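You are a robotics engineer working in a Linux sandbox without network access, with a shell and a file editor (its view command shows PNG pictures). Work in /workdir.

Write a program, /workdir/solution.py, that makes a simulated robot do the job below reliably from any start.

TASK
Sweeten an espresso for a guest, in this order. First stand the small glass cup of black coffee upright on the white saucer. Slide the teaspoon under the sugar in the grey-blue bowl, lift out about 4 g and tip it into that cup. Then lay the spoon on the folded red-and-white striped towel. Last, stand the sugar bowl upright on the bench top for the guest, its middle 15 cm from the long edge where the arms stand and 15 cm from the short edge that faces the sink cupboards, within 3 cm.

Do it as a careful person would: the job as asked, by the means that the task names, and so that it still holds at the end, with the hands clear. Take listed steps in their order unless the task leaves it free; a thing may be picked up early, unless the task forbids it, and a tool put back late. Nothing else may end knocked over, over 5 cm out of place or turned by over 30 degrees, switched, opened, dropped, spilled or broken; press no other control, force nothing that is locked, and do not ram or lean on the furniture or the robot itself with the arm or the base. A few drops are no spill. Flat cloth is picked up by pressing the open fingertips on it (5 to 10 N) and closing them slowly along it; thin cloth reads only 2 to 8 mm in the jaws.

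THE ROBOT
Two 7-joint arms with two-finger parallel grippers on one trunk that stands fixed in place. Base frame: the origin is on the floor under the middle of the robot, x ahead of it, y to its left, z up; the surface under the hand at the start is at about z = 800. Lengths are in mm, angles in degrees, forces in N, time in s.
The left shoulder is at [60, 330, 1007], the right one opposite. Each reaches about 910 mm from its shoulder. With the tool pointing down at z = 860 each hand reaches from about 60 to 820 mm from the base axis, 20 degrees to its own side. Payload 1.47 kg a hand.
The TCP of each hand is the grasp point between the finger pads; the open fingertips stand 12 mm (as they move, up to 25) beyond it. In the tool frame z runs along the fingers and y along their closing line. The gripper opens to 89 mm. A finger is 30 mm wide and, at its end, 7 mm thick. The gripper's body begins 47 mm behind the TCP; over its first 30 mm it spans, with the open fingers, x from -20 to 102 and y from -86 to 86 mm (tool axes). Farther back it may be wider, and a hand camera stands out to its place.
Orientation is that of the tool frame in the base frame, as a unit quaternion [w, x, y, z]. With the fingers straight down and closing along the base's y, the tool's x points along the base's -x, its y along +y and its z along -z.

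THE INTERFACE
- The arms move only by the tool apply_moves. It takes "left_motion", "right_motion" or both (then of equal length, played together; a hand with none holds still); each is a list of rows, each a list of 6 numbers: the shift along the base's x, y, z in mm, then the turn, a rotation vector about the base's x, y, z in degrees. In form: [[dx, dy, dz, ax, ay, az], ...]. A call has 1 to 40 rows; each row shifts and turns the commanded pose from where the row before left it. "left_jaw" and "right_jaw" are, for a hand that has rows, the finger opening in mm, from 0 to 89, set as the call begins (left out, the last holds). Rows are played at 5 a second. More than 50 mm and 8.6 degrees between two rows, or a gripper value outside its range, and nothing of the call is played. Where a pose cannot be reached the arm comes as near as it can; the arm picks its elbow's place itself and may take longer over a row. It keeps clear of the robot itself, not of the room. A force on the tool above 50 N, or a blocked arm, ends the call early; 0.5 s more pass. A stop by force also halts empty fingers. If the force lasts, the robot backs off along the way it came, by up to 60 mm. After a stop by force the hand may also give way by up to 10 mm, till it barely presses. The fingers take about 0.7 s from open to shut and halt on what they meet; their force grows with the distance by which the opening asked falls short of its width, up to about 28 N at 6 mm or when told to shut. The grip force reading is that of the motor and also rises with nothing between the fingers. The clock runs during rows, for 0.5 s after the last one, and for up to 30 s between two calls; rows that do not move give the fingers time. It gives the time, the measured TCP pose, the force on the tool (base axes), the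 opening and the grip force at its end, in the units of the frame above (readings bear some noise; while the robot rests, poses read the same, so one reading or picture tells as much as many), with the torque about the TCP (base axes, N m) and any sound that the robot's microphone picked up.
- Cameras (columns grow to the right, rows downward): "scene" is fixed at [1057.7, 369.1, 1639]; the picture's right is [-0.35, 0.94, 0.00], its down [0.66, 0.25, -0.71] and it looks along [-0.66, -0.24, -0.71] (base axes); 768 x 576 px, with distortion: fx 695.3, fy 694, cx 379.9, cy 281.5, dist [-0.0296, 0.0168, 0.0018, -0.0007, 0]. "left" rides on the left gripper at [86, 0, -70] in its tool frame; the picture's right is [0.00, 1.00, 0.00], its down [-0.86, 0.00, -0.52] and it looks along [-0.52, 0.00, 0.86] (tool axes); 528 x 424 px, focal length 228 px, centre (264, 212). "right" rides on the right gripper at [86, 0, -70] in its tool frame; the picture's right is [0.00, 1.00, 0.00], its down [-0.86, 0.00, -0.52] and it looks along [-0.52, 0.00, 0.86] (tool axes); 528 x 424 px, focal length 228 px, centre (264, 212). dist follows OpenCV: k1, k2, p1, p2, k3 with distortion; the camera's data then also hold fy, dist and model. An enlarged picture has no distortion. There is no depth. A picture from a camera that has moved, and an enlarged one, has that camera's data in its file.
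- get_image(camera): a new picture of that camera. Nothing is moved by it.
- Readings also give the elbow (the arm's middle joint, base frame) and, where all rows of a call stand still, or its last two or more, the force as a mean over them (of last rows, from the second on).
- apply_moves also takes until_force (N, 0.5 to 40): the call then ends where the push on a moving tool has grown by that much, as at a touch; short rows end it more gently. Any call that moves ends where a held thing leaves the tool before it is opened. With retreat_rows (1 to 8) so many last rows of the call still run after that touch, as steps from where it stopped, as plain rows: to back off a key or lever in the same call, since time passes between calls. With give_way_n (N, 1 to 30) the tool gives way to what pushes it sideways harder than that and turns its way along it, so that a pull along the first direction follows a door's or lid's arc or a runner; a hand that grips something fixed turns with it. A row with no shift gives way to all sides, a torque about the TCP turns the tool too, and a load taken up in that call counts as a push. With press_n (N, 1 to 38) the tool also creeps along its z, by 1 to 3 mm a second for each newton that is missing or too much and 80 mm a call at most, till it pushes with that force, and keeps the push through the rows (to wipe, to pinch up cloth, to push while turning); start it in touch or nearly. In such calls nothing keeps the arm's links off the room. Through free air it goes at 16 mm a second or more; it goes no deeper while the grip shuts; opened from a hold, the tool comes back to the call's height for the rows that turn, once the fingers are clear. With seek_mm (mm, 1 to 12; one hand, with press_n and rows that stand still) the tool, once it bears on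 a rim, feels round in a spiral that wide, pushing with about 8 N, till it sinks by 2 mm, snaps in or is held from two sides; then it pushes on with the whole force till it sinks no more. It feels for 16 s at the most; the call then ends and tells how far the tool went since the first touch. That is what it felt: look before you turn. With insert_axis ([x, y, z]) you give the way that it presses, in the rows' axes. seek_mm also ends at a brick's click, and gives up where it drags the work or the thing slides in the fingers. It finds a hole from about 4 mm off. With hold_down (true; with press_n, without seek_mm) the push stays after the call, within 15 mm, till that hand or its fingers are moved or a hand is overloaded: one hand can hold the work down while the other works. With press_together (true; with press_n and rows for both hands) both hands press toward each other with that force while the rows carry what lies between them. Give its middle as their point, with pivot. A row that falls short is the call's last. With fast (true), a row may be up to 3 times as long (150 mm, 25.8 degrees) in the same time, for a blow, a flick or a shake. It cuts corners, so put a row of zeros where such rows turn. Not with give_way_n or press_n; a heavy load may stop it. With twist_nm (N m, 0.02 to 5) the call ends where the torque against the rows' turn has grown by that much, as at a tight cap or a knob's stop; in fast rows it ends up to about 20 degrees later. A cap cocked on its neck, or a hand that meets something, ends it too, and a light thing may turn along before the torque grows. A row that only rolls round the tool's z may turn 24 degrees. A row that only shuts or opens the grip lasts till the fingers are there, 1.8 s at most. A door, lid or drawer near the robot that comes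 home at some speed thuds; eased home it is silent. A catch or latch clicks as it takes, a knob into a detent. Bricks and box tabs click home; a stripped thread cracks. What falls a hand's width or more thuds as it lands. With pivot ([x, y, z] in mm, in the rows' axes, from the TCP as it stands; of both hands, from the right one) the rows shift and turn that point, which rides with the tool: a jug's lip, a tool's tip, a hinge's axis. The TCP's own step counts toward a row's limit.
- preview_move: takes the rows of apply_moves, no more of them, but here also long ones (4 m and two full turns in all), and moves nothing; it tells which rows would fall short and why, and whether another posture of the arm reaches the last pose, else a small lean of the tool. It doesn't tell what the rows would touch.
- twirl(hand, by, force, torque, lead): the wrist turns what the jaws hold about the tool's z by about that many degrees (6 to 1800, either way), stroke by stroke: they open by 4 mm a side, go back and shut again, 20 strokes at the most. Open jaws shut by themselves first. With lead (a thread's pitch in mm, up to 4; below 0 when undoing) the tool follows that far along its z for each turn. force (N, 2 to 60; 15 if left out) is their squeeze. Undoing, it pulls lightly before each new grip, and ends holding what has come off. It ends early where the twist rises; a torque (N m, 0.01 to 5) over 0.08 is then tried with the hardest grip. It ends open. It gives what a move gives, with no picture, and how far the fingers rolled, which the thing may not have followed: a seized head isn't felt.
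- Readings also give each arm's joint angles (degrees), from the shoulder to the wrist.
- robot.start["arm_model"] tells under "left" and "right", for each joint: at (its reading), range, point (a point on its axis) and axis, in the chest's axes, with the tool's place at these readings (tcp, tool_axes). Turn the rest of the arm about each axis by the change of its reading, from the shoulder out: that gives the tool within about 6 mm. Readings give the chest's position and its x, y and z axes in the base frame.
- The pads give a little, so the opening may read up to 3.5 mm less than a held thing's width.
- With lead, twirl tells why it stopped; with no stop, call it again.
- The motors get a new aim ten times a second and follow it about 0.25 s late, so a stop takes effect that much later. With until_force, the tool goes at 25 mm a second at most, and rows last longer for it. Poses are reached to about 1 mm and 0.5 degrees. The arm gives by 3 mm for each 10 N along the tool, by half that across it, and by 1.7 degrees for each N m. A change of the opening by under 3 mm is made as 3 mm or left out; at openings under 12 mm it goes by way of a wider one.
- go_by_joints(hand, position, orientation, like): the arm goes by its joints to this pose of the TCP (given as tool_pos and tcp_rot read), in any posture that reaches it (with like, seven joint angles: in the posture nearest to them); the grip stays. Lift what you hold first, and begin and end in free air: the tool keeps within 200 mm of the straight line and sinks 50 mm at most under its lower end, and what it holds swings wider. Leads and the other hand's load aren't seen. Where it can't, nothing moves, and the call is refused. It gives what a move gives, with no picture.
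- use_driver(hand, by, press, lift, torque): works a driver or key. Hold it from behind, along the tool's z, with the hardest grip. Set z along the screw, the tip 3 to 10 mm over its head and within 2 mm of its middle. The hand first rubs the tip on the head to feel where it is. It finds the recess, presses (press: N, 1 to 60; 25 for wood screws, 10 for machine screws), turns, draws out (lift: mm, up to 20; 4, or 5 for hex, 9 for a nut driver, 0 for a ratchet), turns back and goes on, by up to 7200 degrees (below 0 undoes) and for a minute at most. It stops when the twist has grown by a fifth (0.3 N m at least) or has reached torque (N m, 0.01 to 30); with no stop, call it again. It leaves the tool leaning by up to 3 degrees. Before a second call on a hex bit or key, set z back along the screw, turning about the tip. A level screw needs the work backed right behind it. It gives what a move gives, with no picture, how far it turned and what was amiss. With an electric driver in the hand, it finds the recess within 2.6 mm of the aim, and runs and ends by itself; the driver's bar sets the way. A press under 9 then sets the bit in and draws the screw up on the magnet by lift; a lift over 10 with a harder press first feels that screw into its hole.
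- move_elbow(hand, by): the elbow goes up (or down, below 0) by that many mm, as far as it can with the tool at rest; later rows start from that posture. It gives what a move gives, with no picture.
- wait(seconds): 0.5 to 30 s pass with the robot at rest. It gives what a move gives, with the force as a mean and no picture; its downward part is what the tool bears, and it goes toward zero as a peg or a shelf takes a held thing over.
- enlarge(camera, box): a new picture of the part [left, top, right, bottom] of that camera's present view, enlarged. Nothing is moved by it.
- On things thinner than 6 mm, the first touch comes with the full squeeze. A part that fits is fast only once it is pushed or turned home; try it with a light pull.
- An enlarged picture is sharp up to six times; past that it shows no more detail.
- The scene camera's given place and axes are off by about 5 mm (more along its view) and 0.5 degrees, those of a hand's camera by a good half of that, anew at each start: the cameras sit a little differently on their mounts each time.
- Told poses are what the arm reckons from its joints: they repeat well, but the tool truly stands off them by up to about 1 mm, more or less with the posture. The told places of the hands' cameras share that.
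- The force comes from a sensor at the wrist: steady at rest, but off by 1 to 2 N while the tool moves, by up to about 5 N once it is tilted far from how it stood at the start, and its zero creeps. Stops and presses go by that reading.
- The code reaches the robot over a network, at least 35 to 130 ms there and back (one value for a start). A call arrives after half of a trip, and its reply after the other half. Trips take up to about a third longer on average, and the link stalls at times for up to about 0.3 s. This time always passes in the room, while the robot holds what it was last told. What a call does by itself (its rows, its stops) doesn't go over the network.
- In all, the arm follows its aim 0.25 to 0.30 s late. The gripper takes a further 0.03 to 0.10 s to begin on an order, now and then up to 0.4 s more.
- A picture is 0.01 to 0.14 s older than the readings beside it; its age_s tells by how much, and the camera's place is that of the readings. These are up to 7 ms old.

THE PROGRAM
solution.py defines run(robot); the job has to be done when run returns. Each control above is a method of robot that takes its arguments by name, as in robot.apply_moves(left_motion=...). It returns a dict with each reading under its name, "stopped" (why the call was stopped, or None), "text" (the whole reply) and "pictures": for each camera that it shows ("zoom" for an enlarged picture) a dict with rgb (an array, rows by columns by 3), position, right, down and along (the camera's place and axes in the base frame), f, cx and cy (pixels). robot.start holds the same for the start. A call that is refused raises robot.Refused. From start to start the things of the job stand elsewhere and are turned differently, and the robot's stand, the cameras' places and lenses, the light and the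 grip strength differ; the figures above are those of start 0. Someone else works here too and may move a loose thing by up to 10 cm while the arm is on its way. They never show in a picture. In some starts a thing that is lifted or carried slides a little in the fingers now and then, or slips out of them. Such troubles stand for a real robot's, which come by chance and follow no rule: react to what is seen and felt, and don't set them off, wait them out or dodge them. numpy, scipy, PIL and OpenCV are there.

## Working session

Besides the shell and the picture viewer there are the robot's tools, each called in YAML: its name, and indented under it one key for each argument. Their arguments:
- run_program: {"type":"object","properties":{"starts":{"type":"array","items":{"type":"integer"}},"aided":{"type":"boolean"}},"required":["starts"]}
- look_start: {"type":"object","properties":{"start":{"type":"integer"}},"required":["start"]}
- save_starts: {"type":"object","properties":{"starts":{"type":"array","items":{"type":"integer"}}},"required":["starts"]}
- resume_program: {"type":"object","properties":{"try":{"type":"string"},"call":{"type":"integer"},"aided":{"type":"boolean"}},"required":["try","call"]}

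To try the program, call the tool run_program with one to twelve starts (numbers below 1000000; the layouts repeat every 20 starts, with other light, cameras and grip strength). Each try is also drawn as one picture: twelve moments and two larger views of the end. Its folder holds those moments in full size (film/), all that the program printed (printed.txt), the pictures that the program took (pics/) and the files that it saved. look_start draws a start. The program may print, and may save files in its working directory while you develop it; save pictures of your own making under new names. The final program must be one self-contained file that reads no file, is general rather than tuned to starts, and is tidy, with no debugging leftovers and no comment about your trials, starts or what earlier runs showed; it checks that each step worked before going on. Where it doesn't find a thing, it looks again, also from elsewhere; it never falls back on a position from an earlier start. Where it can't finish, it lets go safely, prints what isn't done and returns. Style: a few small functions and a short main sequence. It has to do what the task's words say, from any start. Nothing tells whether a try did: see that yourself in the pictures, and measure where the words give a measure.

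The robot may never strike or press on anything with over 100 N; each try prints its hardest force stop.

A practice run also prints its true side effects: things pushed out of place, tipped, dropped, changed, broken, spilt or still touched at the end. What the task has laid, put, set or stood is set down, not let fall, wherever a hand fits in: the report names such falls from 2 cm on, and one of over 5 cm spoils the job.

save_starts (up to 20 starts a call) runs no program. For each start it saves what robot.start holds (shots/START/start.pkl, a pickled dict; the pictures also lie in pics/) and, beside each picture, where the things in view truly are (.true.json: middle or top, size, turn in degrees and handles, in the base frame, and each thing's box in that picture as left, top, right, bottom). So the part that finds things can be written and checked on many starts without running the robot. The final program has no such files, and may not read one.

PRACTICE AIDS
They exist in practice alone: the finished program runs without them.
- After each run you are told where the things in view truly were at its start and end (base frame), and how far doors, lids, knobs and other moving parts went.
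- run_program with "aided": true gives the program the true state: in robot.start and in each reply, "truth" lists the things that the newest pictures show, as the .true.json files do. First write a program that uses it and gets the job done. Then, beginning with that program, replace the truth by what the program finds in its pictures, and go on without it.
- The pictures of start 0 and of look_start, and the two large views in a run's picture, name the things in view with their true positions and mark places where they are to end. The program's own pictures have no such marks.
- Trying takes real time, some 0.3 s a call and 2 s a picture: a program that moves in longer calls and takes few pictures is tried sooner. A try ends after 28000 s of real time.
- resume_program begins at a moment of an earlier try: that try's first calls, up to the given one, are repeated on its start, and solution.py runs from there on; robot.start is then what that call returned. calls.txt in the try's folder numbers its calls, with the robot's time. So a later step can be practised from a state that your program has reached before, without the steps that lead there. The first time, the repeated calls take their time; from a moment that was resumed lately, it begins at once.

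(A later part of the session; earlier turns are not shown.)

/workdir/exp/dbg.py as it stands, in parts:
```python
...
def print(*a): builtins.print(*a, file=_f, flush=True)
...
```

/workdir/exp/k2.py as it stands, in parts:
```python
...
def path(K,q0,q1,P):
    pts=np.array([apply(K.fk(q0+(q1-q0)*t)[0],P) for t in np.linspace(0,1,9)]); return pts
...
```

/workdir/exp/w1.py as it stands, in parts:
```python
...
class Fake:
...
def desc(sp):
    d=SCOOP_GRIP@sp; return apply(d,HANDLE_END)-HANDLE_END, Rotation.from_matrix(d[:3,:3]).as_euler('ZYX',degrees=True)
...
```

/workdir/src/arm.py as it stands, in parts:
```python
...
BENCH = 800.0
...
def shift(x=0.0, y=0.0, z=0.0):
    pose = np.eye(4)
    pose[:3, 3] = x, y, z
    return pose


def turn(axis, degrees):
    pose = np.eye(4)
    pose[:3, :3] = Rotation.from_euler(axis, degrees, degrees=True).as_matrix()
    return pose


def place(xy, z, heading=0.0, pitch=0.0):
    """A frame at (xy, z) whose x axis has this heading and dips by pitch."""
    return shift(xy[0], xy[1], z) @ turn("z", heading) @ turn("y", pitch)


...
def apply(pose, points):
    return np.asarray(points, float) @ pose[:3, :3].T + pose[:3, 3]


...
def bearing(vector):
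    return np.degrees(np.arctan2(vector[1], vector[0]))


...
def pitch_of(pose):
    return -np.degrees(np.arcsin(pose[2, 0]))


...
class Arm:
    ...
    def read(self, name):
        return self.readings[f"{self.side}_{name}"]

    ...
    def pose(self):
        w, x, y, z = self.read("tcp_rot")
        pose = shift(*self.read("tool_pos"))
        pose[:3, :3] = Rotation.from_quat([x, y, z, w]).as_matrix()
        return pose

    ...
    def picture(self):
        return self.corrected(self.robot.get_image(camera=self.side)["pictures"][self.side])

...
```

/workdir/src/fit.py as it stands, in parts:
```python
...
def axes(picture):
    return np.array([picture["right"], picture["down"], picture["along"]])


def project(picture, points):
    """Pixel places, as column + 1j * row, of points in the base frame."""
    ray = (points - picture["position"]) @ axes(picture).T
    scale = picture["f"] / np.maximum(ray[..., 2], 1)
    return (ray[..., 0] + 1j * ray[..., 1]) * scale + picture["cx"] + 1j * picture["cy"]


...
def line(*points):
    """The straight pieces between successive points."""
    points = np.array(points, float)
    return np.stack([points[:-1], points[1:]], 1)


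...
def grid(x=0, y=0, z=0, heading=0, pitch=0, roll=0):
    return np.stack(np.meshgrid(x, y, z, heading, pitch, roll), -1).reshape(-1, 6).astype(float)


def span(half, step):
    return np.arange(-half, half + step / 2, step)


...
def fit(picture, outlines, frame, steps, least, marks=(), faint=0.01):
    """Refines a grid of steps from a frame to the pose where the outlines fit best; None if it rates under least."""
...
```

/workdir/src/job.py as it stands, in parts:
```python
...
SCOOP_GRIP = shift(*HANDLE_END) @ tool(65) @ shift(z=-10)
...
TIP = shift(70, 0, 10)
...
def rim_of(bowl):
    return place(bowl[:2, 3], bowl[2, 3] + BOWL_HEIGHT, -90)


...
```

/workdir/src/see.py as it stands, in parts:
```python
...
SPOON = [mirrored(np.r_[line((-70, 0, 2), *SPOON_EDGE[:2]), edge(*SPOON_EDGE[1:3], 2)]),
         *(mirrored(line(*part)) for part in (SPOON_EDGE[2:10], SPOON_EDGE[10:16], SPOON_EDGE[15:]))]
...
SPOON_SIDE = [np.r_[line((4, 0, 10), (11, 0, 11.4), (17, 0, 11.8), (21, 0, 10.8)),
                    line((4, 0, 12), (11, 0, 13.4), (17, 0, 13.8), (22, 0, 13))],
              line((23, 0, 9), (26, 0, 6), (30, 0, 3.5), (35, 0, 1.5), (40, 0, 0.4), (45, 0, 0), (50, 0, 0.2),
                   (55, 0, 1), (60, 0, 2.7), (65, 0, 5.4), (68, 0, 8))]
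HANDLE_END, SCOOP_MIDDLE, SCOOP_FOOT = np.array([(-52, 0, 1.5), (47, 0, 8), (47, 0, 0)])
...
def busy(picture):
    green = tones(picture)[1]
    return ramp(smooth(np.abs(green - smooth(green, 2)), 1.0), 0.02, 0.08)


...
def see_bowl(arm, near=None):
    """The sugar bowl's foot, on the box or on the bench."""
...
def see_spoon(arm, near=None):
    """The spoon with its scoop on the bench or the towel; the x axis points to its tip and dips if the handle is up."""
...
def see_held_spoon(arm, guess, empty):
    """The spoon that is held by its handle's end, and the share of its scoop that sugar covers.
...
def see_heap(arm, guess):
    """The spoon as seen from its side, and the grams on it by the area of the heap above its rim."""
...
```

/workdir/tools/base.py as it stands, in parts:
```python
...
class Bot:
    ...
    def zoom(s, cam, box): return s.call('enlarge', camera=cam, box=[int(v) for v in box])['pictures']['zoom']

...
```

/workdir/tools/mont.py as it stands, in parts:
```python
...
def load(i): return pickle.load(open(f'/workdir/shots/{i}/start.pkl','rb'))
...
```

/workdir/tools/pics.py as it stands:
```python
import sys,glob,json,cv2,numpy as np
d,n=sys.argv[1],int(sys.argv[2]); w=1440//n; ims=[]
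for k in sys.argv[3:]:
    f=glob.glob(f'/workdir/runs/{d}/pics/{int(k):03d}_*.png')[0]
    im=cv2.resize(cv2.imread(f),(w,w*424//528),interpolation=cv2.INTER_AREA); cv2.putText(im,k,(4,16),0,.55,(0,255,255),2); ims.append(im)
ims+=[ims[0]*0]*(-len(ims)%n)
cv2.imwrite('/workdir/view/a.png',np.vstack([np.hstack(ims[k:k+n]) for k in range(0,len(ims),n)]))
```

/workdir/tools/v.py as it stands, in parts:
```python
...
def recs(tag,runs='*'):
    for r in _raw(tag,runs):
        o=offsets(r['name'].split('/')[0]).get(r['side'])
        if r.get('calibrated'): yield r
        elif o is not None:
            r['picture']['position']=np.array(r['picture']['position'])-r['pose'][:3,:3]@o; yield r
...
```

```bash
cd /workdir && ls runs/048_start430 runs/048_start430/film; cat runs/048_start430/printed.txt; sed -n 100,150p runs/048_start430/calls.txt | cut -c1-220; ls runs/048_start430/pics | grep png | sed -n 1,200p | tr '\n' ' '
```

```text
runs/048_start430:
calls.txt
film
film.png
pics
printed.txt
solution.py

runs/048_start430/film:
00_0s.png
01_43s.png
02_82s.png
03_125s.png
04_187s.png
05_262s.png
06_420s.png
07_587s.png
08_766s.png
09_900s.png
10_1056s.png
11_1185s.png
The spoon has shifted in the left hand.
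The spoon was lost from sight.
The spoon was lost from sight.
The spoon was lost from sight.
The spoon was lost from sight.
The spoon was lost from sight.
The spoon was lost from sight.
The spoon was lost from sight.
The spoon was lost from sight.
The spoon was lost from sight.
The spoon was lost from sight.
The spoon was lost from sight.
Stopped: every attempt failed. Not done: tip the sugar into the cup; lay the spoon on the towel; stand the sugar bowl in its place
100 192.9 s go_by_joints
101 193.7 s apply_moves
102 195.0 s apply_moves
103 197.2 s go_by_joints
104 198.0 s apply_moves
105 200.3 s apply_moves
106 201.5 s apply_moves
107 203.0 s apply_moves
108 204.2 s apply_moves
109 207.7 s apply_moves
110 208.5 s go_by_joints
111 209.3 s apply_moves
112 211.5 s apply_moves
113 211.5 s get_image
114 212.4 s enlarge
115 214.7 s apply_moves
116 214.7 s get_image
117 219.9 s enlarge
118 226.1 s apply_moves
119 226.2 s enlarge
120 230.9 s apply_moves
121 231.0 s enlarge
122 233.6 s apply_moves
123 235.9 s apply_moves
124 236.0 s enlarge
125 237.5 s apply_moves
126 239.9 s apply_moves
127 239.9 s enlarge
128 244.8 s apply_moves
129 244.8 s enlarge
130 247.4 s apply_moves
131 248.8 s apply_moves
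132 248.8 s enlarge
133 250.4 s apply_moves
134 251.8 s apply_moves
135 251.8 s enlarge
136 256.6 s apply_moves
137 256.8 s enlarge
138 259.1 s apply_moves
139 259.2 s enlarge
140 261.9 s apply_moves
141 264.1 s apply_moves
142 264.2 s enlarge
143 266.6 s apply_moves
144 267.9 s apply_moves
145 268.0 s enlarge
146 272.8 s apply_moves
147 272.8 s enlarge
148 275.1 s apply_moves
149 275.2 s enlarge
150 278.0 s apply_moves
000_left.png 000_right.png 000_scene.png 001_left.png 002_right.png 005_right.png 008_left.png 009_zoom.png 011_left.png 012_zoom.png 015_zoom.png 017_zoom.png 020_zoom.png 025_zoom.png 027_zoom.png 033_zoom.png 034_zoom.png 040_right.png 041_zoom.png 044_right.png 045_zoom.png 048_zoom.png 051_zoom.png 053_zoom.png 073_zoom.png 079_zoom.png 090_zoom.png 092_zoom.png 096_zoom.png 103_zoom.png 105_zoom.png 109_zoom.png 117_zoom.png 139_right.png 140_zoom.png 142_right.png 143_zoom.png 146_zoom.png 148_zoom.png 152_zoom.png 155_zoom.png 157_zoom.png 161_zoom.png 164_zoom.png 166_zoom.png 168_zoom.png 172_zoom.png 175_zoom.png 177_zoom.png 179_zoom.png 183_zoom.png 185_zoom.png 199_right.png 200_zoom.png 202_right.png 203_zoom.png 206_zoom.png 208_zoom.png 211_zoom.png 213_zoom.png 217_zoom.png 219_zoom.png 222_zoom.png 225_zoom.png 227_zoom.png 231_zoom.png 233_zoom.png 235_zoom.png 238_zoom.png 241_zoom.png 244_zoom.png 257_right.png 258_zoom.png 260_right.png 261_zoom.png 264_zoom.png 266_zoom.png 269_zoom.png 271_zoom.png 275_zoom.png 277_zoom.png 280_zoom.png 282_zoom.png 285_zoom.png 289_zoom.png 291_zoom.png 293_zoom.png 296_zoom.png 298_zoom.png 301_zoom.png 315_right.png 316_zoom.png 318_right.png 319_zoom.png 322_zoom.png 324_zoom.png 327_zoom.png 329_zoom.png 332_zoom.png 334_zoom.png 338_zoom.png 340_zoom.png 343_zoom.png 346_zoom.png 348_zoom.png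 351_zoom.png 354_zoom.png 357_zoom.png 360_zoom.png 372_right.png 373_zoom.png 375_right.png 376_zoom.png 379_zoom.png 381_zoom.png 383_zoom.png 386_zoom.png 389_zoom.png 391_zoom.png 393_zoom.png 396_zoom.png 399_zoom.png 402_zoom.png 405_zoom.png 408_zoom.png 410_zoom.png 412_zoom.png 415_zoom.png 428_right.png 429_zoom.png 431_right.png 432_zoom.png 434_zoom.png 436_zoom.png 439_zoom.png 441_zoom.png 444_zoom.png 447_zoom.png 449_zoom.png 452_zoom.png 455_zoom.png 457_zoom.png 459_zoom.png 462_zoom.png 464_zoom.png 467_zoom.png 469_zoom.png 483_right.png 484_zoom.png 486_right.png 487_zoom.png 489_zoom.png 491_zoom.png 493_zoom.png 497_zoom.png 499_zoom.png 502_zoom.png 505_zoom.png 507_zoom.png 509_zoom.png 512_zoom.png 515_zoom.png 517_zoom.png 520_zoom.png 523_zoom.png 526_zoom.png 538_right.png 539_zoom.png 541_right.png 542_zoom.png 544_zoom.png 546_zoom.png 549_zoom.png 552_zoom.png 555_zoom.png 557_zoom.png 560_zoom.png 562_zoom.png 565_zoom.png 567_zoom.png 570_zoom.png 572_zoom.png 574_zoom.png 577_zoom.png 581_zoom.png 593_right.png 594_zoom.png 596_right.png 597_zoom.png 599_zoom.png 601_zoom.png 603_zoom.png 606_zoom.png 609_zoom.png 612_zoom.png 615_zoom.png 618_zoom.png 620_zoom.png 622_zoom.png 625_zoom.png 
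```

View /workdir/runs/048_start430/film.png

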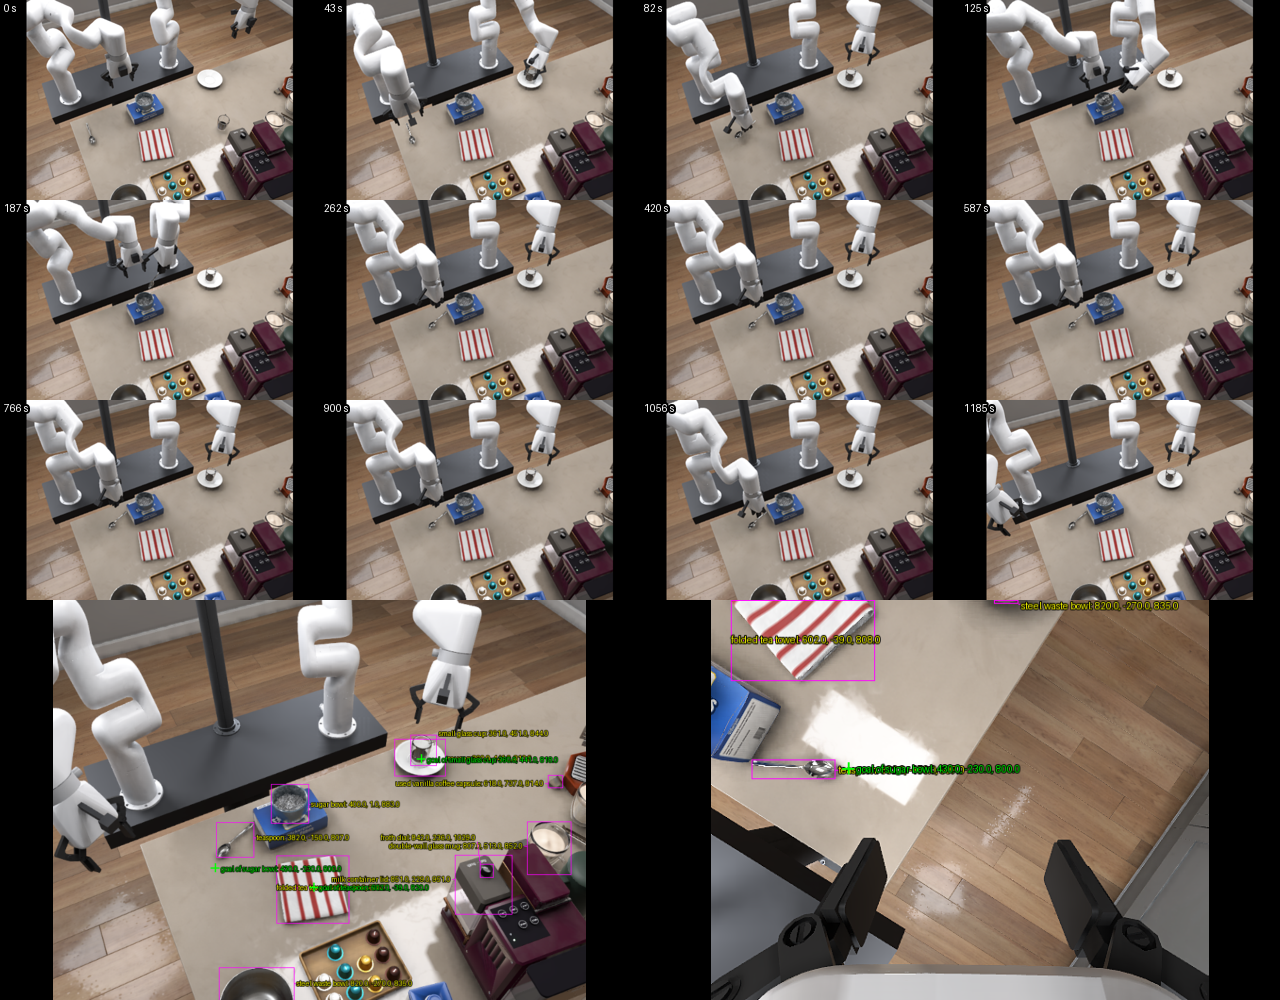

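```bash
cd /workdir && cat > exp/w2.py <<'E'
exec(open('/workdir/exp/w1.py').read().split("if __name__")[0])
def d(p): return np.r_[p[:3,3], bearing(p[:2,0]), pitch_of(p)]
near=place((382,-150),800,-63)
for k in (143,146,148,152,155,157,161,164,166,168,172,175,177,179,183,185):
    a=Fake('048_start430',k); a.serves=lambda p:np.ones(len(p),bool)
    print('pic',k,'hand',a.pose[:3,3],'tilt',np.degrees(np.arccos(-a.pose[2,2])).round(1))
    r=see_spoon(a,near)
    print('   ->',None if r is None else d(r))
    if r is not None: near=r
E
python exp/w2.py; python tools/pics.py 048_start430 4 73 79 90 92 96 103 105 109 117 139 140 142
```

```text
pic 143 hand [ 448.6 -326.  1048. ] tilt 27.7
   fit 0.45 of 0.32 [ 5.3  2.6  0.  -0.8 -0.6  0. ]
   shades [np.float32(1.0), np.float32(0.65)] pitch -0.6
   -> [ 387.3 -153.3  799.5  -63.8   -0.6]
pic 146 hand [ 383.9 -150.8  956.2] tilt 0.5
   fit 0.43 of 0.32 [-6.9 -6.8  0.   4.2  0.4  0. ]
   shades [np.float32(0.97), np.float32(0.66)] pitch 0.4
   -> [ 375.2 -151.7  800.3  -59.6    0.4]
pic 148 hand [ 379.9 -151.1  871.6] tilt 0.6
   fit 0.38 of 0.32 [-2.6  1.3  0.  -5.9 30.6  0. ]
   shades [np.float32(0.93), np.float32(0.88)] pitch 30.6
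   -> [ 382.  -152.5  823.9  -65.5   30.6]
pic 152 hand [ 419.9 -225.6  957. ] tilt 32.3
   fit 0.44 of 0.32 [0.  0.2 0.  6.3 0.2 0. ]
   shades [np.float32(1.0), np.float32(0.58)] pitch 0.2
   -> [ 374.9 -148.9  800.2  -59.2    0.2]
pic 155 hand [ 379.9 -149.6  955.4] tilt nan
   fit 0.35 of 0.32 [ 2.6 -1.2  0.  -0.6  0.3  0. ]
   shades [np.float32(0.96), np.float32(0.67)] pitch 0.3
   -> [ 375.7 -151.4  800.2  -59.8    0.3]
pic 157 hand [ 381.4 -147.   870.4] tilt 0.2
   fit 0.44 of 0.32 [-1.4  1.1  0.  -8.8 26.2  0. ]
   shades [np.float32(0.95), np.float32(0.88)] pitch 26.2
   -> [ 384.2 -151.   820.8  -68.6   26.2]
pic 161 hand [ 414.5 -216.7  960.1] tilt 28.0
   fit 0.43 of 0.32 [-0.6 -0.9  0.   9.   1.1  0. ]
   shades [np.float32(1.0), np.float32(0.64)] pitch 1.1
   -> [ 374.7 -149.5  800.9  -59.6    1.1]
pic 164 hand [ 378.8 -148.   956.1] tilt nan
   fit 0.41 of 0.32 [ 1.  -0.4  0.  -3.6 -1.1  0. ]
   shades [np.float32(0.95), np.float32(0.7)] pitch -1.1
   -> [ 377.5 -149.2  799.1  -63.2   -1.1]
pic 166 hand [ 380.8 -146.8  870.9] tilt 0.6
   fit 0.4 of 0.32 [-0.7  0.7  0.  -5.6 26.5  0. ]
   shades [np.float32(0.93), np.float32(0.85)] pitch 26.5
   -> [ 383.7 -151.   821.   -68.8   26.5]
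pic 168 hand [ 386.4 -145.3  847.2] tilt 0.4
   fit 0.45 of 0.32 [-0.4  0.8  0.   3.9 30.8  0. ]
   shades [np.float32(0.96), np.float32(0.89)] pitch 30.8
   -> [ 382.4 -153.   824.1  -64.9   30.8]
pic 172 hand [ 420.1 -222.2  958.1] tilt 30.7
   fit 0.43 of 0.32 [ 0.1 -0.6  0.   5.4  0.5  0. ]
   shades [np.float32(1.0), np.float32(0.6)] pitch 0.5
   -> [ 375.2 -149.4  800.4  -59.5    0.5]
pic 175 hand [ 379.9 -148.3  956. ] tilt 0.8
   fit 0.39 of 0.32 [ 1.6 -0.8  0.  -3.5 -1.2  0. ]
   shades [np.float32(0.94), np.float32(0.7)] pitch -1.2
   -> [ 377.9 -149.8  799.   -63.1   -1.2]
pic 177 hand [ 381.5 -147.7  870.9] tilt 0.5
   fit 0.39 of 0.32 [-1.   0.2  0.  -5.9 -8.6  0. ]
   shades [np.float32(0.92), np.float32(0.83)] pitch -8.6
   -> [ 382.2 -147.3  793.   -69.    -8.6]
pic 179 hand [ 388.6 -148.2  847. ] tilt nan
   fit 0.39 of 0.32 [ 1.8  1.4  0.  10.7 -6.5  0. ]
   shades [np.float32(0.95), np.float32(0.87)] pitch -6.5
   -> [ 376.4 -152.1  794.7  -58.3   -6.5]
pic 183 hand [ 409.3 -199.   962.9] tilt 21.2
   fit 0.4 of 0.32 [-3.8 -1.   0.   0.2  0.   0. ]
   shades [np.float32(0.99), np.float32(0.59)] pitch 0.0
   -> [ 373.2 -149.2  800.   -58.1    0. ]
pic 185 hand [ 377.5 -146.9  870.3] tilt nan
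   fit 0.38 of 0.32 [ 0.9  0.3  0.  -7.7 30.9  0. ]
   shades [np.float32(0.91), np.float32(0.88)] pitch 30.9
   -> [ 382.3 -152.9  824.2  -65.8   30.9]/workdir/exp/w2.py:6: RuntimeWarning: invalid value encountered in arccos
  print('pic',k,'hand',a.pose[:3,3],'tilt',np.degrees(np.arccos(-a.pose[2,2])).round(1))
```

View /workdir/view/a.png

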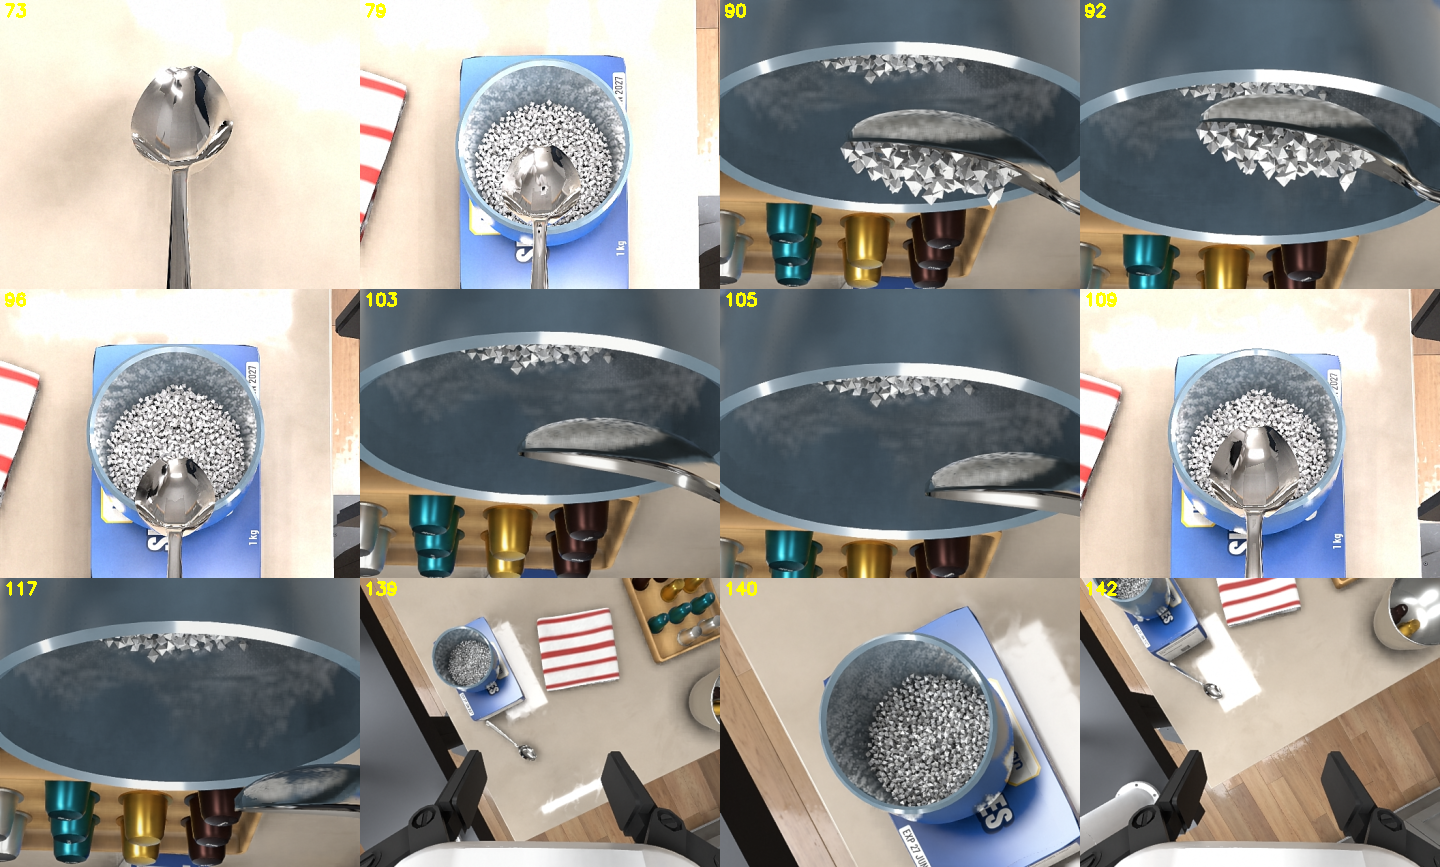

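```bash
cd /workdir && cat > exp/w3.py <<'E'
exec(open('/workdir/exp/w1.py').read().split("if __name__")[0])
def d(p): return np.r_[p[:3,3], Rotation.from_matrix(p[:3,:3]).as_euler('ZYX',degrees=True)]
near=place((382,-150),800,-63)
ims=[]
for k in (143,146,148,152,157,168,179,208):
    a=Fake('048_start430',k); picture=a.p
    foot=apply(near,SCOOP_FOOT)
    frame = place(foot, BENCH, bearing(near[:2, 0]))
    past_end = 1 - 0.5 * busy(picture), grid((-75, -78, -81), span(4, 4), 2)[:, :3] - SCOOP_FOOT
    print('pic',k)
    im=np.ascontiguousarray(picture['rgb'][...,::-1])
    for col,steps in (((0,0,255),grid(span(15, 2.5), span(15, 2.5), 0, span(15, 3), range(-8, 48, 2))),((0,255,0),grid(span(10, 2.5), span(10, 2.5), 0, span(9, 3), range(-8, 48, 2),span(40,10)))):
        pose = fit(picture, [part - SCOOP_FOOT for part in SPOON], frame, steps, 0.2, [past_end], 0.1)@shift(*-SCOOP_FOOT)
        print('    ',d(pose))
        if col[1]:
          for part in SPOON:
            px=project(picture,apply(pose,part))
            for s in px: cv2.line(im,(int(s[0].real),int(s[0].imag)),(int(s[1].real),int(s[1].imag)),col,1)
    ims.append(cv2.resize(im,(480,386)))
cv2.imwrite('view/b.png',np.vstack([np.hstack(ims[:4]),np.hstack(ims[4:])]))
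E
python exp/w3.py
```

```text
pic 143
   fit 0.45 of 0.2 [ 5.3  2.6  0.  -0.8 -0.6  0. ]
     [ 387.3 -153.3  799.5  -63.8   -0.6    0. ]
   fit 0.46 of 0.2 [  4.7   1.6   0.    2.4  -2.6 -12.2]
     [ 383.8 -154.4  797.8  -60.6   -2.6  -12.2]
pic 146
   fit 0.43 of 0.2 [-2.  -3.8  0.   0.  -1.3  0. ]
     [ 377.7 -150.   798.9  -63.    -1.3   -0. ]
   fit 0.43 of 0.2 [-1.7 -3.8  0.   3.5  0.1  2. ]
     [ 375.3 -151.6  800.1  -59.5    0.1    2. ]
pic 148
   fit 0.39 of 0.2 [-4.3 -3.   0.  -2.5 30.9  0. ]
     [ 382.  -152.7  824.1  -65.5   30.9    0. ]
   fit 0.4 of 0.2 [-4.6  7.9  0.   6.8 -3.1 55.1]
     [ 382.1 -145.2  797.4  -56.2   -3.1   55.1]
pic 152
   fit 0.44 of 0.2 [-3.7 -3.   0.   3.6  0.7  0. ]
     [ 375.  -149.6  800.6  -59.4    0.7    0. ]
   fit 0.44 of 0.2 [-4.4 -3.   0.   3.6  0.8 -1.4]
     [ 374.7 -148.9  800.7  -59.4    0.8   -1.4]
pic 157
   fit 0.45 of 0.2 [-3.  -2.8  0.  -5.5 26.3  0. ]
     [ 384.  -151.2  820.8  -68.5   26.3    0. ]
   fit 0.46 of 0.2 [-3.3 -2.1  0.  -5.1 26.7  5.7]
     [ 384.3 -151.   821.1  -68.1   26.7    5.7]
pic 168
   fit 0.46 of 0.2 [-3.7 -2.3  0.  -1.8 30.9  0. ]
     [ 382.4 -153.2  824.1  -64.8   30.9    0. ]
   fit 0.42 of 0.2 [-3.3 -2.4  0.  -2.  29.8  0.9]
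     [ 382.4 -153.1  823.4  -65.    29.8    0.9]
pic 179
   fit 0.39 of 0.2 [-1.2 -2.2  0.   4.8 -5.7  0. ]
     [ 376.2 -152.   795.3  -58.2   -5.7    0. ]
   fit 0.4 of 0.2 [ 0.9  4.1  0.   7.9 -4.4 31.3]
     [ 380.5 -152.4  796.4  -55.1   -4.4   31.3]
pic 208
   fit 0.44 of 0.2 [-3.3 -3.   0.  -5.4 26.3  0. ]
     [ 383.6 -151.1  820.8  -68.4   26.3   -0. ]
   fit 0.43 of 0.2 [-1.4 -1.9  0.   3.6 -1.   9.9]
     [ 377.1 -151.1  799.2  -59.4   -1.     9.9]
```

```bash
cd /workdir && cat > exp/w4.py <<'E'
exec(open('/workdir/exp/w1.py').read().split("if __name__")[0])
def d(p): return np.r_[p[:3,3], Rotation.from_matrix(p[:3,:3]).as_euler('ZYX',degrees=True)]
ims=[]
a=Fake('048_start430',79); bowl=see_bowl(a,place((400,0),854)); print(d(bowl))
rim=rim_of(bowl)
for k,h in ((90,3),(92,-4),(103,3),(105,-4),(117,3)):
    a=Fake('048_start430',k); picture=a.p
    guess=rim@place((22,-10),h,0,12)@turn('x',-15)@np.linalg.inv(TIP)
    print('pic',k, project(picture,apply(guess,SCOOP_MIDDLE)), picture['rgb'].shape, picture['f'],picture['cx'],picture['cy'],picture['position'])
    sp,g=see_heap(a,guess)
    im=np.ascontiguousarray(picture['rgb'][...,::-1])
    for pose,col in ((guess,(0,0,255)),(sp,(0,255,0))):
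        if pose is None: continue
        for part in SPOON_SIDE:
            px=project(picture,apply(pose,part))
            for s in px: cv2.line(im,(int(s[0].real),int(s[0].imag)),(int(s[1].real),int(s[1].imag)),col,2)
    print(g)
    ims.append(cv2.resize(im,(480,386)))
ims.append(ims[0]*0)
cv2.imwrite('view/b.png',np.vstack([np.hstack(ims[:3]),np.hstack(ims[3:])]))
for k in (73,79,96,109):
    a=Fake('048_start430',k)
    r,c=see_held_spoon(a,a.pose@np.linalg.inv(SCOOP_GRIP),True); print(k,a.pose[:3,3],None if r is None else desc(np.linalg.inv(a.pose)@r),c)
E
python exp/w4.py
```

```text
   fit 0.53 of 0.3 [-1.8  0.3  0.   0.   0.   0. ]
[398.2   0.3 854.    0.    0.    0. ]
pic 90 (244.7584814538778+213.79816744038715j) (424, 528, 3) 1226.6 253.3 -402.5 [204.6   2.8 984.1]
   fit 0.4 of 0.3 [8.4 0.  0.  0.  5.2 0. ]
   heap area 83.625 61.72616672515869 223.5840838623047
2.8815625000000002
pic 92 (244.29443163774445+206.01406835518475j) (424, 528, 3) 1256.9 253.0 -373.8 [204.6   2.8 984.1]
   fit 0.34 of 0.3 [-0.1  0.   0.   0.   3.1  0. ]
   heap area 114.8125 68.52549171447754 252.74228149414063
3.5832812499999998
pic 103 (248.76640822520065+216.29453457624714j) (424, 528, 3) 1226.6 258.6 -397.2 [206.   3. 984.]
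   fit 0.45 of 0.3 [10.2  0.   0.   0.   3.4  0. ]
   heap area 15.6875 59.74763774871826 136.74768890380867
1.35296875
pic 105 (248.38183424468505+214.21035090855338j) (424, 528, 3) 1256.9 258.5 -362.8 [205.9   3.  984. ]
   fit 0.46 of 0.3 [5.3 0.  0.  0.  0.8 0. ]
   heap area 20.3125 61.06272602081299 87.12839324951175
1.45703125
pic 117 (241.55786595127876+215.58852990036786j) (424, 528, 3) 1218.8 250.7 -398.7 [204.6   2.8 983.9]
   fit 0.31 of 0.3 [1.6 0.  0.  0.  3.6 0. ]
   heap area 2.375 57.905755043029785 77.31818923950196
1.0534375
   fit 0.64 of 0.25 [4.4 0.3 0.  0.  2.6 0.9]
73 [ 401.  -183.9  871.6] (array([ 4.4,  0.3, -0. ]), array([-0. ,  2.6,  0.9])) 0.282219
   fit 0.54 of 0.25 [-1.6 -0.7  0.   0.   2.4 -2.9]
79 [ 401.6  131.5 1046.3] (array([-1.6, -0.7,  0. ]), array([ 0. ,  2.4, -2.9])) 0.43654236
   fit 0.45 of 0.25 [-5.7  0.2  0.   0.   5.3  1.4]
96 [ 398.1  139.5 1050.2] (array([-5.7,  0.2, -0. ]), array([0. , 5.3, 1.4])) 0.45699352
   fit 0.47 of 0.25 [-0.8  1.1  0.   0.   3.8  7.1]
109 [ 398.8  155.5 1056.4] (array([-0.8,  1.1, -0. ]), array([0. , 3.8, 7.1])) 0.37400502
```

View /workdir/view/b.png

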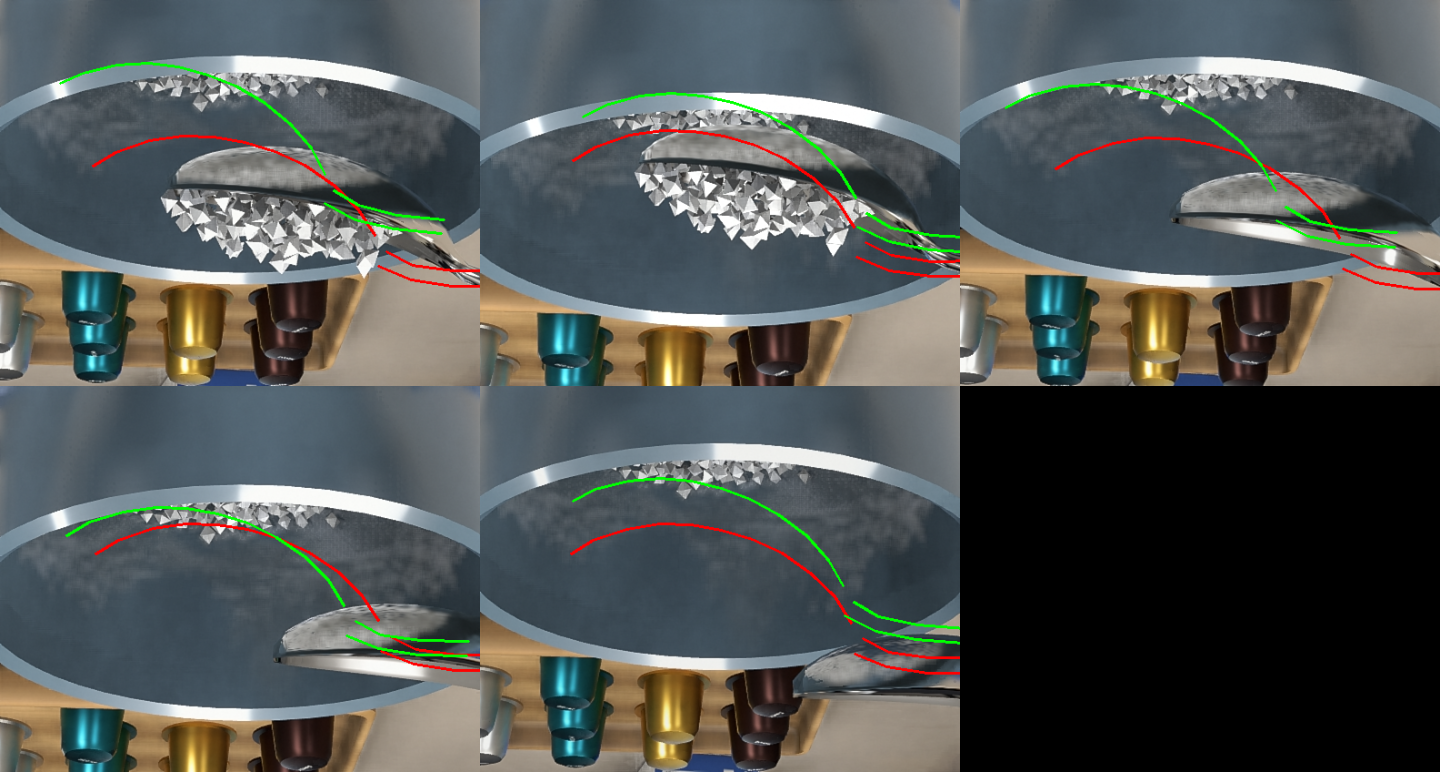

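```bash
cd /workdir && cat tools/v.py; cat src/debug.py; cat tools/sugar.py; ls runs/*/rec*.pkl | wc -l; ls runs | tr '\n' ' '; ls exp
```

```text
import sys,time,glob; sys.path.insert(0,'/workdir/tools')
from rec import *
exec(''.join(open(f'/workdir/src/{p}.py').read() for p in('arm','fit','see')))
np.set_printoptions(precision=2,suppress=True,linewidth=200)
def tcup(r): t=r['truth']['small glass cup']; return place(np.array(t['centre'][:2])-13*unit(t['yaw']),t['foot_top_z'][0],t['yaw'])
def tsaucer(r): return place(r['truth']['saucer']['centre'],800)
def tbowl(r): t=r['truth']['sugar bowl']; return place(t['centre'],t['foot_top_z'][0])
def tspoon(r): t=r['truth']['teaspoon']; return place(t['centre'],800 if t['foot_top_z'][0]<808 else 816,t['yaw'])
def ttowel(r): t=r['truth']['folded tea towel']; return place(t['centre'],800,t['yaw'])
def draw(im,p,outline,pose,col=(0,255,0)):
    e=project(p,apply(pose,outline.reshape(-1,3)))-.5-.5j
    for a,b in zip(e[::2],e[1::2]): cv2.line(im,(int(a.real*8),int(a.imag*8)),(int(b.real*8),int(b.imag*8)),col,1,cv2.LINE_AA,3)
    return im
import os,pickle
log=lambda *a:None
_c={}
def CORNER(r):
    run=r['name'].split('/')[0]; n=int(run.split('start')[1])%20
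    if not _c:
        import json
        for k in range(20):
            t=json.load(open(glob.glob(f'/workdir/shots/{k}/pics/*scene*.true.json')[0])); t=t['things'] if isinstance(t,dict) else t
            _c[k]=np.array([x for x in t if x['name']=='sugar box'][0]['centre'][:2])-(120,380)
    return _c[n]
class A:
    def __init__(s,r): s.r=r; s.pose=r['pose']; s.side=r['side']; s.corner=CORNER(r)
    serves=Arm.serves
    def picture(s): return s.r['picture']
    def close_up(s,*a): return s.r['picture']
    def holding(s): return s.r["holding"]
_raw=recs
def offsets(run):
    f=f'/workdir/runs/{run}/off.pkl'
    if not os.path.exists(f):
        off={}
        for tag in('corner','saucer'):
            for r in _raw(tag,run):
                if r['side'] not in off and r['width']>88: off[r['side']]=np.zeros(3) if r.get('calibrated') else see_fingers(A(r))
        pickle.dump(off,open(f,'wb'))
    return pickle.load(open(f,'rb'))
def recs(tag,runs='*'):
    for r in _raw(tag,runs):
        o=offsets(r['name'].split('/')[0]).get(r['side'])
        if r.get('calibrated'): yield r
        elif o is not None:
            r['picture']['position']=np.array(r['picture']['position'])-r['pose'][:3,:3]@o; yield r
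def rep(name,rows):
    A=np.array([x[1:] for x in rows]); print(name,len(rows),'err',np.percentile(A[:,0],[50,90,100]),'score',np.percentile(A[:,1],[0,10,50]), A[:,2:].size and np.percentile(np.abs(A[:,2:]),[50,90,100],axis=0).T.round(2).tolist())
    for x in sorted(rows,key=lambda x:-x[1])[:3]+sorted(rows,key=lambda x:x[2])[:3]: print('   ',x[0],np.array(x[1:]))
def err(a,b): return np.linalg.norm(a[:2,3]-b[:2,3])

import pickle as _pk
np.set_printoptions(precision=1, suppress=True, linewidth=200)
_f = open('log.txt', 'w')
def log(*a): print(*a, file=_f, flush=True)
ALL = {}
def T(rd):
    t = rd.get('truth')
    if t is not None:
        t = t['things'] if isinstance(t, dict) else t
        ALL.update({x['name']: x for x in t})
    return ALL
_play = Arm.play
def _logged(a, rows, jaw=None, **o):
    s = _play(a, rows, jaw, **o); p = a.pose
    log('  ', a.readings['t'], a.side[0], p[:3, 3].round(0), 'h', round(heading_of(p)), 'F', a.read('force'), 'w', a.read('width'), np.round(a.read('joint angles')).astype(int), 'ez', round(a.read('elbow')[2]), s and s[:80] or '')
    return s
Arm.play = _logged
_gbj = Arm.go_by_joints
def _g(a, *x, **o): log('BY JOINTS from', np.round(a.read('joint angles')).astype(int)); _gbj(a, *x, **o)
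Arm.go_by_joints = _g
_n = [0]; _tag = ['x']
def record(arm, tag, picture, **extra):
    p = dict(picture); p['rgb'] = cv2.imencode('.png', p['rgb'])[1]
    _n[0] += 1; log('   rec', _n[0], tag)
    _pk.dump(dict(tag=tag, side=arm.side, picture=p, pose=arm.pose, width=arm.read('width'), holding=arm.load, truth=dict(ALL), t=arm.readings['t'], calibrated=True, **extra), open(f'rec{_n[0]:03d}_{tag}.pkl', 'wb'))
class _Spy:
    def __init__(s, r): s._r = r
    def __getattr__(s, k):
        v = getattr(s._r, k)
        if k not in ('get_image', 'enlarge'): return v
        def f(**o):
            r = v(**o); T(r); return r
        return f
_init = Arm.__init__
def _i(a, robot, *x): T(robot.start); _init(a, _Spy(robot), *x)
Arm.__init__ = _i
_pic, _close = Arm.picture, Arm.close_up
def _p(a):
    p = _pic(a); record(a, _tag[0], p, args=_tag[1:]); return p
def _c(a, *x):
    p = _close(a, *x); record(a, _tag[0] + 'Z', p, args=_tag[1:]); return p
Arm.picture, Arm.close_up = _p, _c
def _true(k):
    t = ALL.get({'cup': 'small glass cup', 'bowl': 'sugar bowl', 'spoon': 'teaspoon', 'towel': 'folded tea towel', 'corner': 'sugar box'}.get(k, k))
    if t: return np.array(t['centre'][:2]) - (13 * unit(t['yaw']) if k == 'cup' else (120, 380) if k == 'corner' else 0)
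def _wrap(k):
    f = globals()['see_' + k]
    def g(arm, *x):
        _tag[:] = [k, *x]; r = f(arm, *x)
        if k in ('held_spoon', 'heap'):
            if r[0] is None: log('SEE', k, None)
            else:
                d = SCOOP_GRIP @ np.linalg.inv(arm.pose) @ r[0] if k != 'heap' else np.linalg.inv(x[0]) @ r[0]
                log('SEE', k, apply(d, HANDLE_END if k != 'heap' else SCOOP_MIDDLE) - (HANDLE_END if k != 'heap' else SCOOP_MIDDLE), Rotation.from_matrix(d[:3, :3]).as_euler('ZYX', degrees=True), round(float(r[1]), 2),
                    apply(np.linalg.inv(r[0]), ALL['teaspoon']['centre']) - (0, 0, 6) if ALL else '')
        elif k == 'fingers' or r is None: log('SEE', k, r)
        elif k == 'held_cup': log('SEE', k, r[:3, 3] - x[0][:3, 3])
        else: log('SEE', k, r[:3, 3], round(bearing(r[:2, 0])), 'err', r[:2, 3] - _true(k) if _true(k) is not None else '')
        return r
    globals()['see_' + k] = g
for _k in ('fingers', 'corner', 'cup', 'saucer', 'bowl', 'spoon', 'towel', 'held_spoon', 'held_cup', 'heap'): _wrap(_k)
import sys,glob,json,cv2,numpy as np
rows=[]
for d in sorted(glob.glob(f'/workdir/runs/{sys.argv[1]}*')):
    F=sorted(f for f in glob.glob(d+'/pics/*.json') if 'scene' not in f and 'true' not in f); J=[json.load(open(f)) for f in F]
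    heap=[i for i,(f,j) in enumerate(zip(F,J)) if 'zoom' in f and abs(j['position'][2]-985)<4 and j['along'][0]>0.5 and abs(j['along'][1])<0.05]
    k=heap[-1]; n=next(i for i in range(k,len(F)) if 'right' in F[i])
    ims=[cv2.resize(cv2.imread(F[i][:-4]+'png'),(240,193),interpolation=cv2.INTER_AREA) for i in (k,n-2,n-1)]
    cv2.putText(ims[0],d[-3:]+f' x{len(heap)//2}',(4,16),0,.55,(0,255,255),2)
    rows.append(np.hstack(ims))
rows+=[rows[0]*0]*(len(rows)%2)
cv2.imwrite('/workdir/view/a.png',np.vstack([np.hstack(rows[i:i+2]) for i in range(0,len(rows),2)]))
4905
002_start0 003_start3 004_start16 005_start16 006_start1 006_start6 006_start8 007_start6 007_start8 008_start13 008_start5 008_start6 008_start8 009_start6 009_start8 010_start9 011_start9 012_start9 013_start9 014_start9 015_start9 016_start9 017_start100 017_start101 017_start102 017_start103 017_start104 017_start105 018_start100 019_start100 020_start121 020_start122 020_start124 020_start125 020_start131 020_start134 021_start122 021_start131 021_start142 021_start147 022_start122 023_start142 024_start122 024_start131 024_start147 025_start167 026_start147 026_start187 027_start147 027_start187 028_start27 028_start47 028_start7 029_start27 029_start7 030_start200 030_start201 030_start203 030_start204 030_start205 030_start206 030_start208 030_start209 031_start210 031_start212 031_start213 031_start214 031_start215 031_start216 031_start217 031_start218 031_start219 032_start202 032_start207 032_start211 033_start202 033_start211 033_start214 033_start218 034_start27 035_start202 035_start207 035_start210 035_start211 035_start215 035_start218 036_start27 037_start300 037_start301 037_start302 037_start303 037_start304 037_start305 037_start306 037_start307 037_start308 037_start309 037_start310 037_start311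 038_start206 038_start213 038_start215 038_start307 038_start309 038_start310 039_start213 039_start215 039_start305 039_start309 040_start213 040_start215 040_start305 040_start309 040_start313 040_start315 041_start213 041_start305 041_start332 041_start333 041_start334 041_start335 041_start336 041_start337 041_start338 041_start339 042_start400 042_start401 042_start402 042_start403 042_start404 042_start405 042_start406 042_start407 042_start408 042_start409 042_start410 042_start411 043_start412 043_start413 043_start414 043_start415 043_start416 043_start417 043_start418 043_start419 043_start420 043_start421 043_start422 043_start423 044_start413 045_start413 046_start420 047_start420 048_start424 048_start425 048_start426 048_start427 048_start428 048_start429 048_start430 048_start431 048_start432 048_start433 048_start434 048_start435 b1.py
b2.py
c1.py
c2.py
c3.py
c4.py
cal1.py
cl0.pkl
cl1.pkl
close.pkl
common.py
cues0.pkl
cues1.pkl
d1.py
d2.py
dbg.py
e1.py
e2.py
e3.py
e4.py
e5.py
e6.py
e7.py
g1.py
h1.py
h2.py
h3.py
h4.py
hcommon.py
job_v1.py
job_v2.py
k1.py
k2.py
p.py
s1.py
s2.py
s3.py
solution_final_v1.py
solution_final_v2.py
src_v3
src_v4
src_v5
svmap.py
t1.py
t2.py
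t3.py
t4.py
t5.py
t6.py
t7.py
u1.py
u10.py
u11.py
u12.py
u13.py
u14.py
u15.py
u16.py
u17.py
u2.py
u3.py
u4.py
u5.py
u6.py
u7.py
u8.py
u9.py
v1.py
w1.py
w2.pkl
w2.py
w3.py
w4.py
wide.pkl
```

```bash
cd /workdir && cat tools/rec.py; ls runs/*/rec*heapZ.pkl | cut -d/ -f2 | cut -c1-3 | uniq -c | tr '\n' ' '; cat > exp/x1.py <<'E'
import sys; sys.path.insert(0,'/workdir/tools')
exec(open('/workdir/tools/v.py').read())
exec(open('/workdir/src/job.py').read())
import json
data=[]
for r in recs('heapZ','0[34]*'):
    data.append((r['name'],r['picture'],r['args'][0]))
print(len(data))
# clean runs: the guess is the nominal pose, placed on the picture's middle
for d in sorted(glob.glob('/workdir/runs/04[238]*')):
    F=sorted(f for f in glob.glob(d+'/pics/*zoom.json')); n=0
    for f in F:
        j=json.load(open(f))
        if abs(j['position'][2]-985)<4 and j['along'][0]>0.5 and abs(j['along'][1])<0.05:
            p={k:np.array(v) if isinstance(v,list) else v for k,v in j.items()}; p['rgb']=cv2.imread(f[:-4]+'png')[...,::-1]
            h=3 if p['f']<1245 or p['cy']<-390 else -4
            rim=place(p['position'][:2]+(192,0),p['position'][2]-73,-90)
            h=(3,-4)[n%2]; n+=1
            g=rim@place((22,-10),h,0,12)@turn('x',-15)@np.linalg.inv(TIP)
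            m=apply(g,SCOOP_MIDDLE); ray=np.array([264-p['cx'],212-p['cy'],p['f']])@axes(p)
            at=p['position']+ray*(m[0]-p['position'][0])/ray[0]
            data.append((f[14:-10],p,shift(*(at-m))@g))
            if np.abs(at-m).max()>4: print(f,at-m)
print(len(data))
pickle.dump([(n,{**p,'rgb':cv2.imencode('.png',p['rgb'])[1]},g) for n,p,g in data],open('/workdir/exp/heaps.pkl','wb'))
E
python exp/x1.py
```

```text
import sys, glob, pickle, cv2, numpy as np
sys.path.insert(0,'/workdir/tools')
from mont import mont
def get(f):
    r=pickle.load(open(f,'rb')); r['picture']['rgb']=cv2.imdecode(r['picture']['rgb'],1); r['file']=f
    r['name']=f.split('/')[-2]+'/'+f.split('/')[-1][3:-4]; return r
def recs(tag,runs='*'): 
    for f in sorted(glob.glob(f'/workdir/runs/{runs}/rec[0-9][0-9][0-9]_{tag}.pkl')): yield get(f)
def label(im,s,sc=1):
    im=cv2.resize(im,None,fx=sc,fy=sc,interpolation=cv2.INTER_AREA) if sc!=1 else im.copy()
    cv2.putText(im,s,(3,12),0,0.4,(0,0,0),3); cv2.putText(im,s,(3,12),0,0.4,(255,255,0),1); return im
if __name__=='__main__':
    mont([label(r['picture']['rgb'],r['name'],float(sys.argv[4])) for r in recs(sys.argv[2],sys.argv[1])],int(sys.argv[3]),'rec')
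      6 021       6 024       4 027       6 028       8 029      24 030      24 031       4 034      16 035       2 036      44 037      10 038      26 040      30 041 180
305
```

```bash
cd /workdir && cat > exp/x2.py <<'E'
import sys,pickle,time; sys.path.insert(0,'/workdir/tools')
exec(open('/workdir/exp/w1.py').read().split("if __name__")[0])
from mont import mont
LOG=[]
def log(*a): LOG.append(a)
D=[(n,{**p,'rgb':cv2.imdecode(p['rgb'],1)},g) for n,p,g in pickle.load(open('/workdir/exp/heaps.pkl','rb'))]
class P:
    def __init__(s,p): s.p=p
    def close_up(s,*a): return s.p
def off(g,sp): 
    d=np.linalg.inv(g)@sp; return (apply(d,SCOOP_MIDDLE)-SCOOP_MIDDLE)[[0,2]]
def draw(p,*poses,text=''):
    im=np.ascontiguousarray(p['rgb'][...,::-1])
    for pose,col in zip(poses,((0,255,0),(0,0,255),(255,0,255))):
        if pose is None: continue
        for part in SPOON_SIDE:
            for s in project(p,apply(pose,part)): cv2.line(im,(int(s[0].real),int(s[0].imag)),(int(s[1].real),int(s[1].imag)),col,2)
    im=cv2.resize(im,(264,212),interpolation=cv2.INTER_AREA); cv2.putText(im,text,(2,12),0,.4,(0,255,255),1); return im
if __name__=='__main__':
    R=[]
    for n,p,g in D:
        LOG.clear(); sp,gr=see_heap(P(p),g); R.append((sp,gr,LOG[0][1]))
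    pickle.dump(R,open('/workdir/exp/heaps_old.pkl','wb'))
    O=np.array([off(g,r[0]) for (n,p,g),r in zip(D,R) if r[0] is not None])
    print('none',[d[0] for d,r in zip(D,R) if r[0] is None])
    print(np.percentile(O,[0,2,10,50,90,98,100],axis=0).T, np.percentile([r[2] for r in R],[0,2,5,10,50,90]).round(2).tolist())
    idx=sorted(range(len(D)),key=lambda i:R[i][2])[:30]
    ims=[draw(D[i][1],R[i][0],text=f'{D[i][0][:22]} {R[i][2]:.2f}') for i in idx]
    cv2.imwrite('/workdir/view/b.png',np.vstack([np.hstack(ims[i:i+6]) for i in range(0,30,6)]))
E
time python exp/x2.py
```

```text
none ['048_start430/pics/117']
[[ -8.9  -4.2  -2.8   0.1   3.    4.4  10.4]
 [-11.5  -9.1  -5.1  -0.2   1.7   4.7  11.3]] [0.24, 0.38, 0.41, 0.44, 0.52, 0.62]
real	0m29.844s
user	0m29.836s
sys	0m0.192s
```

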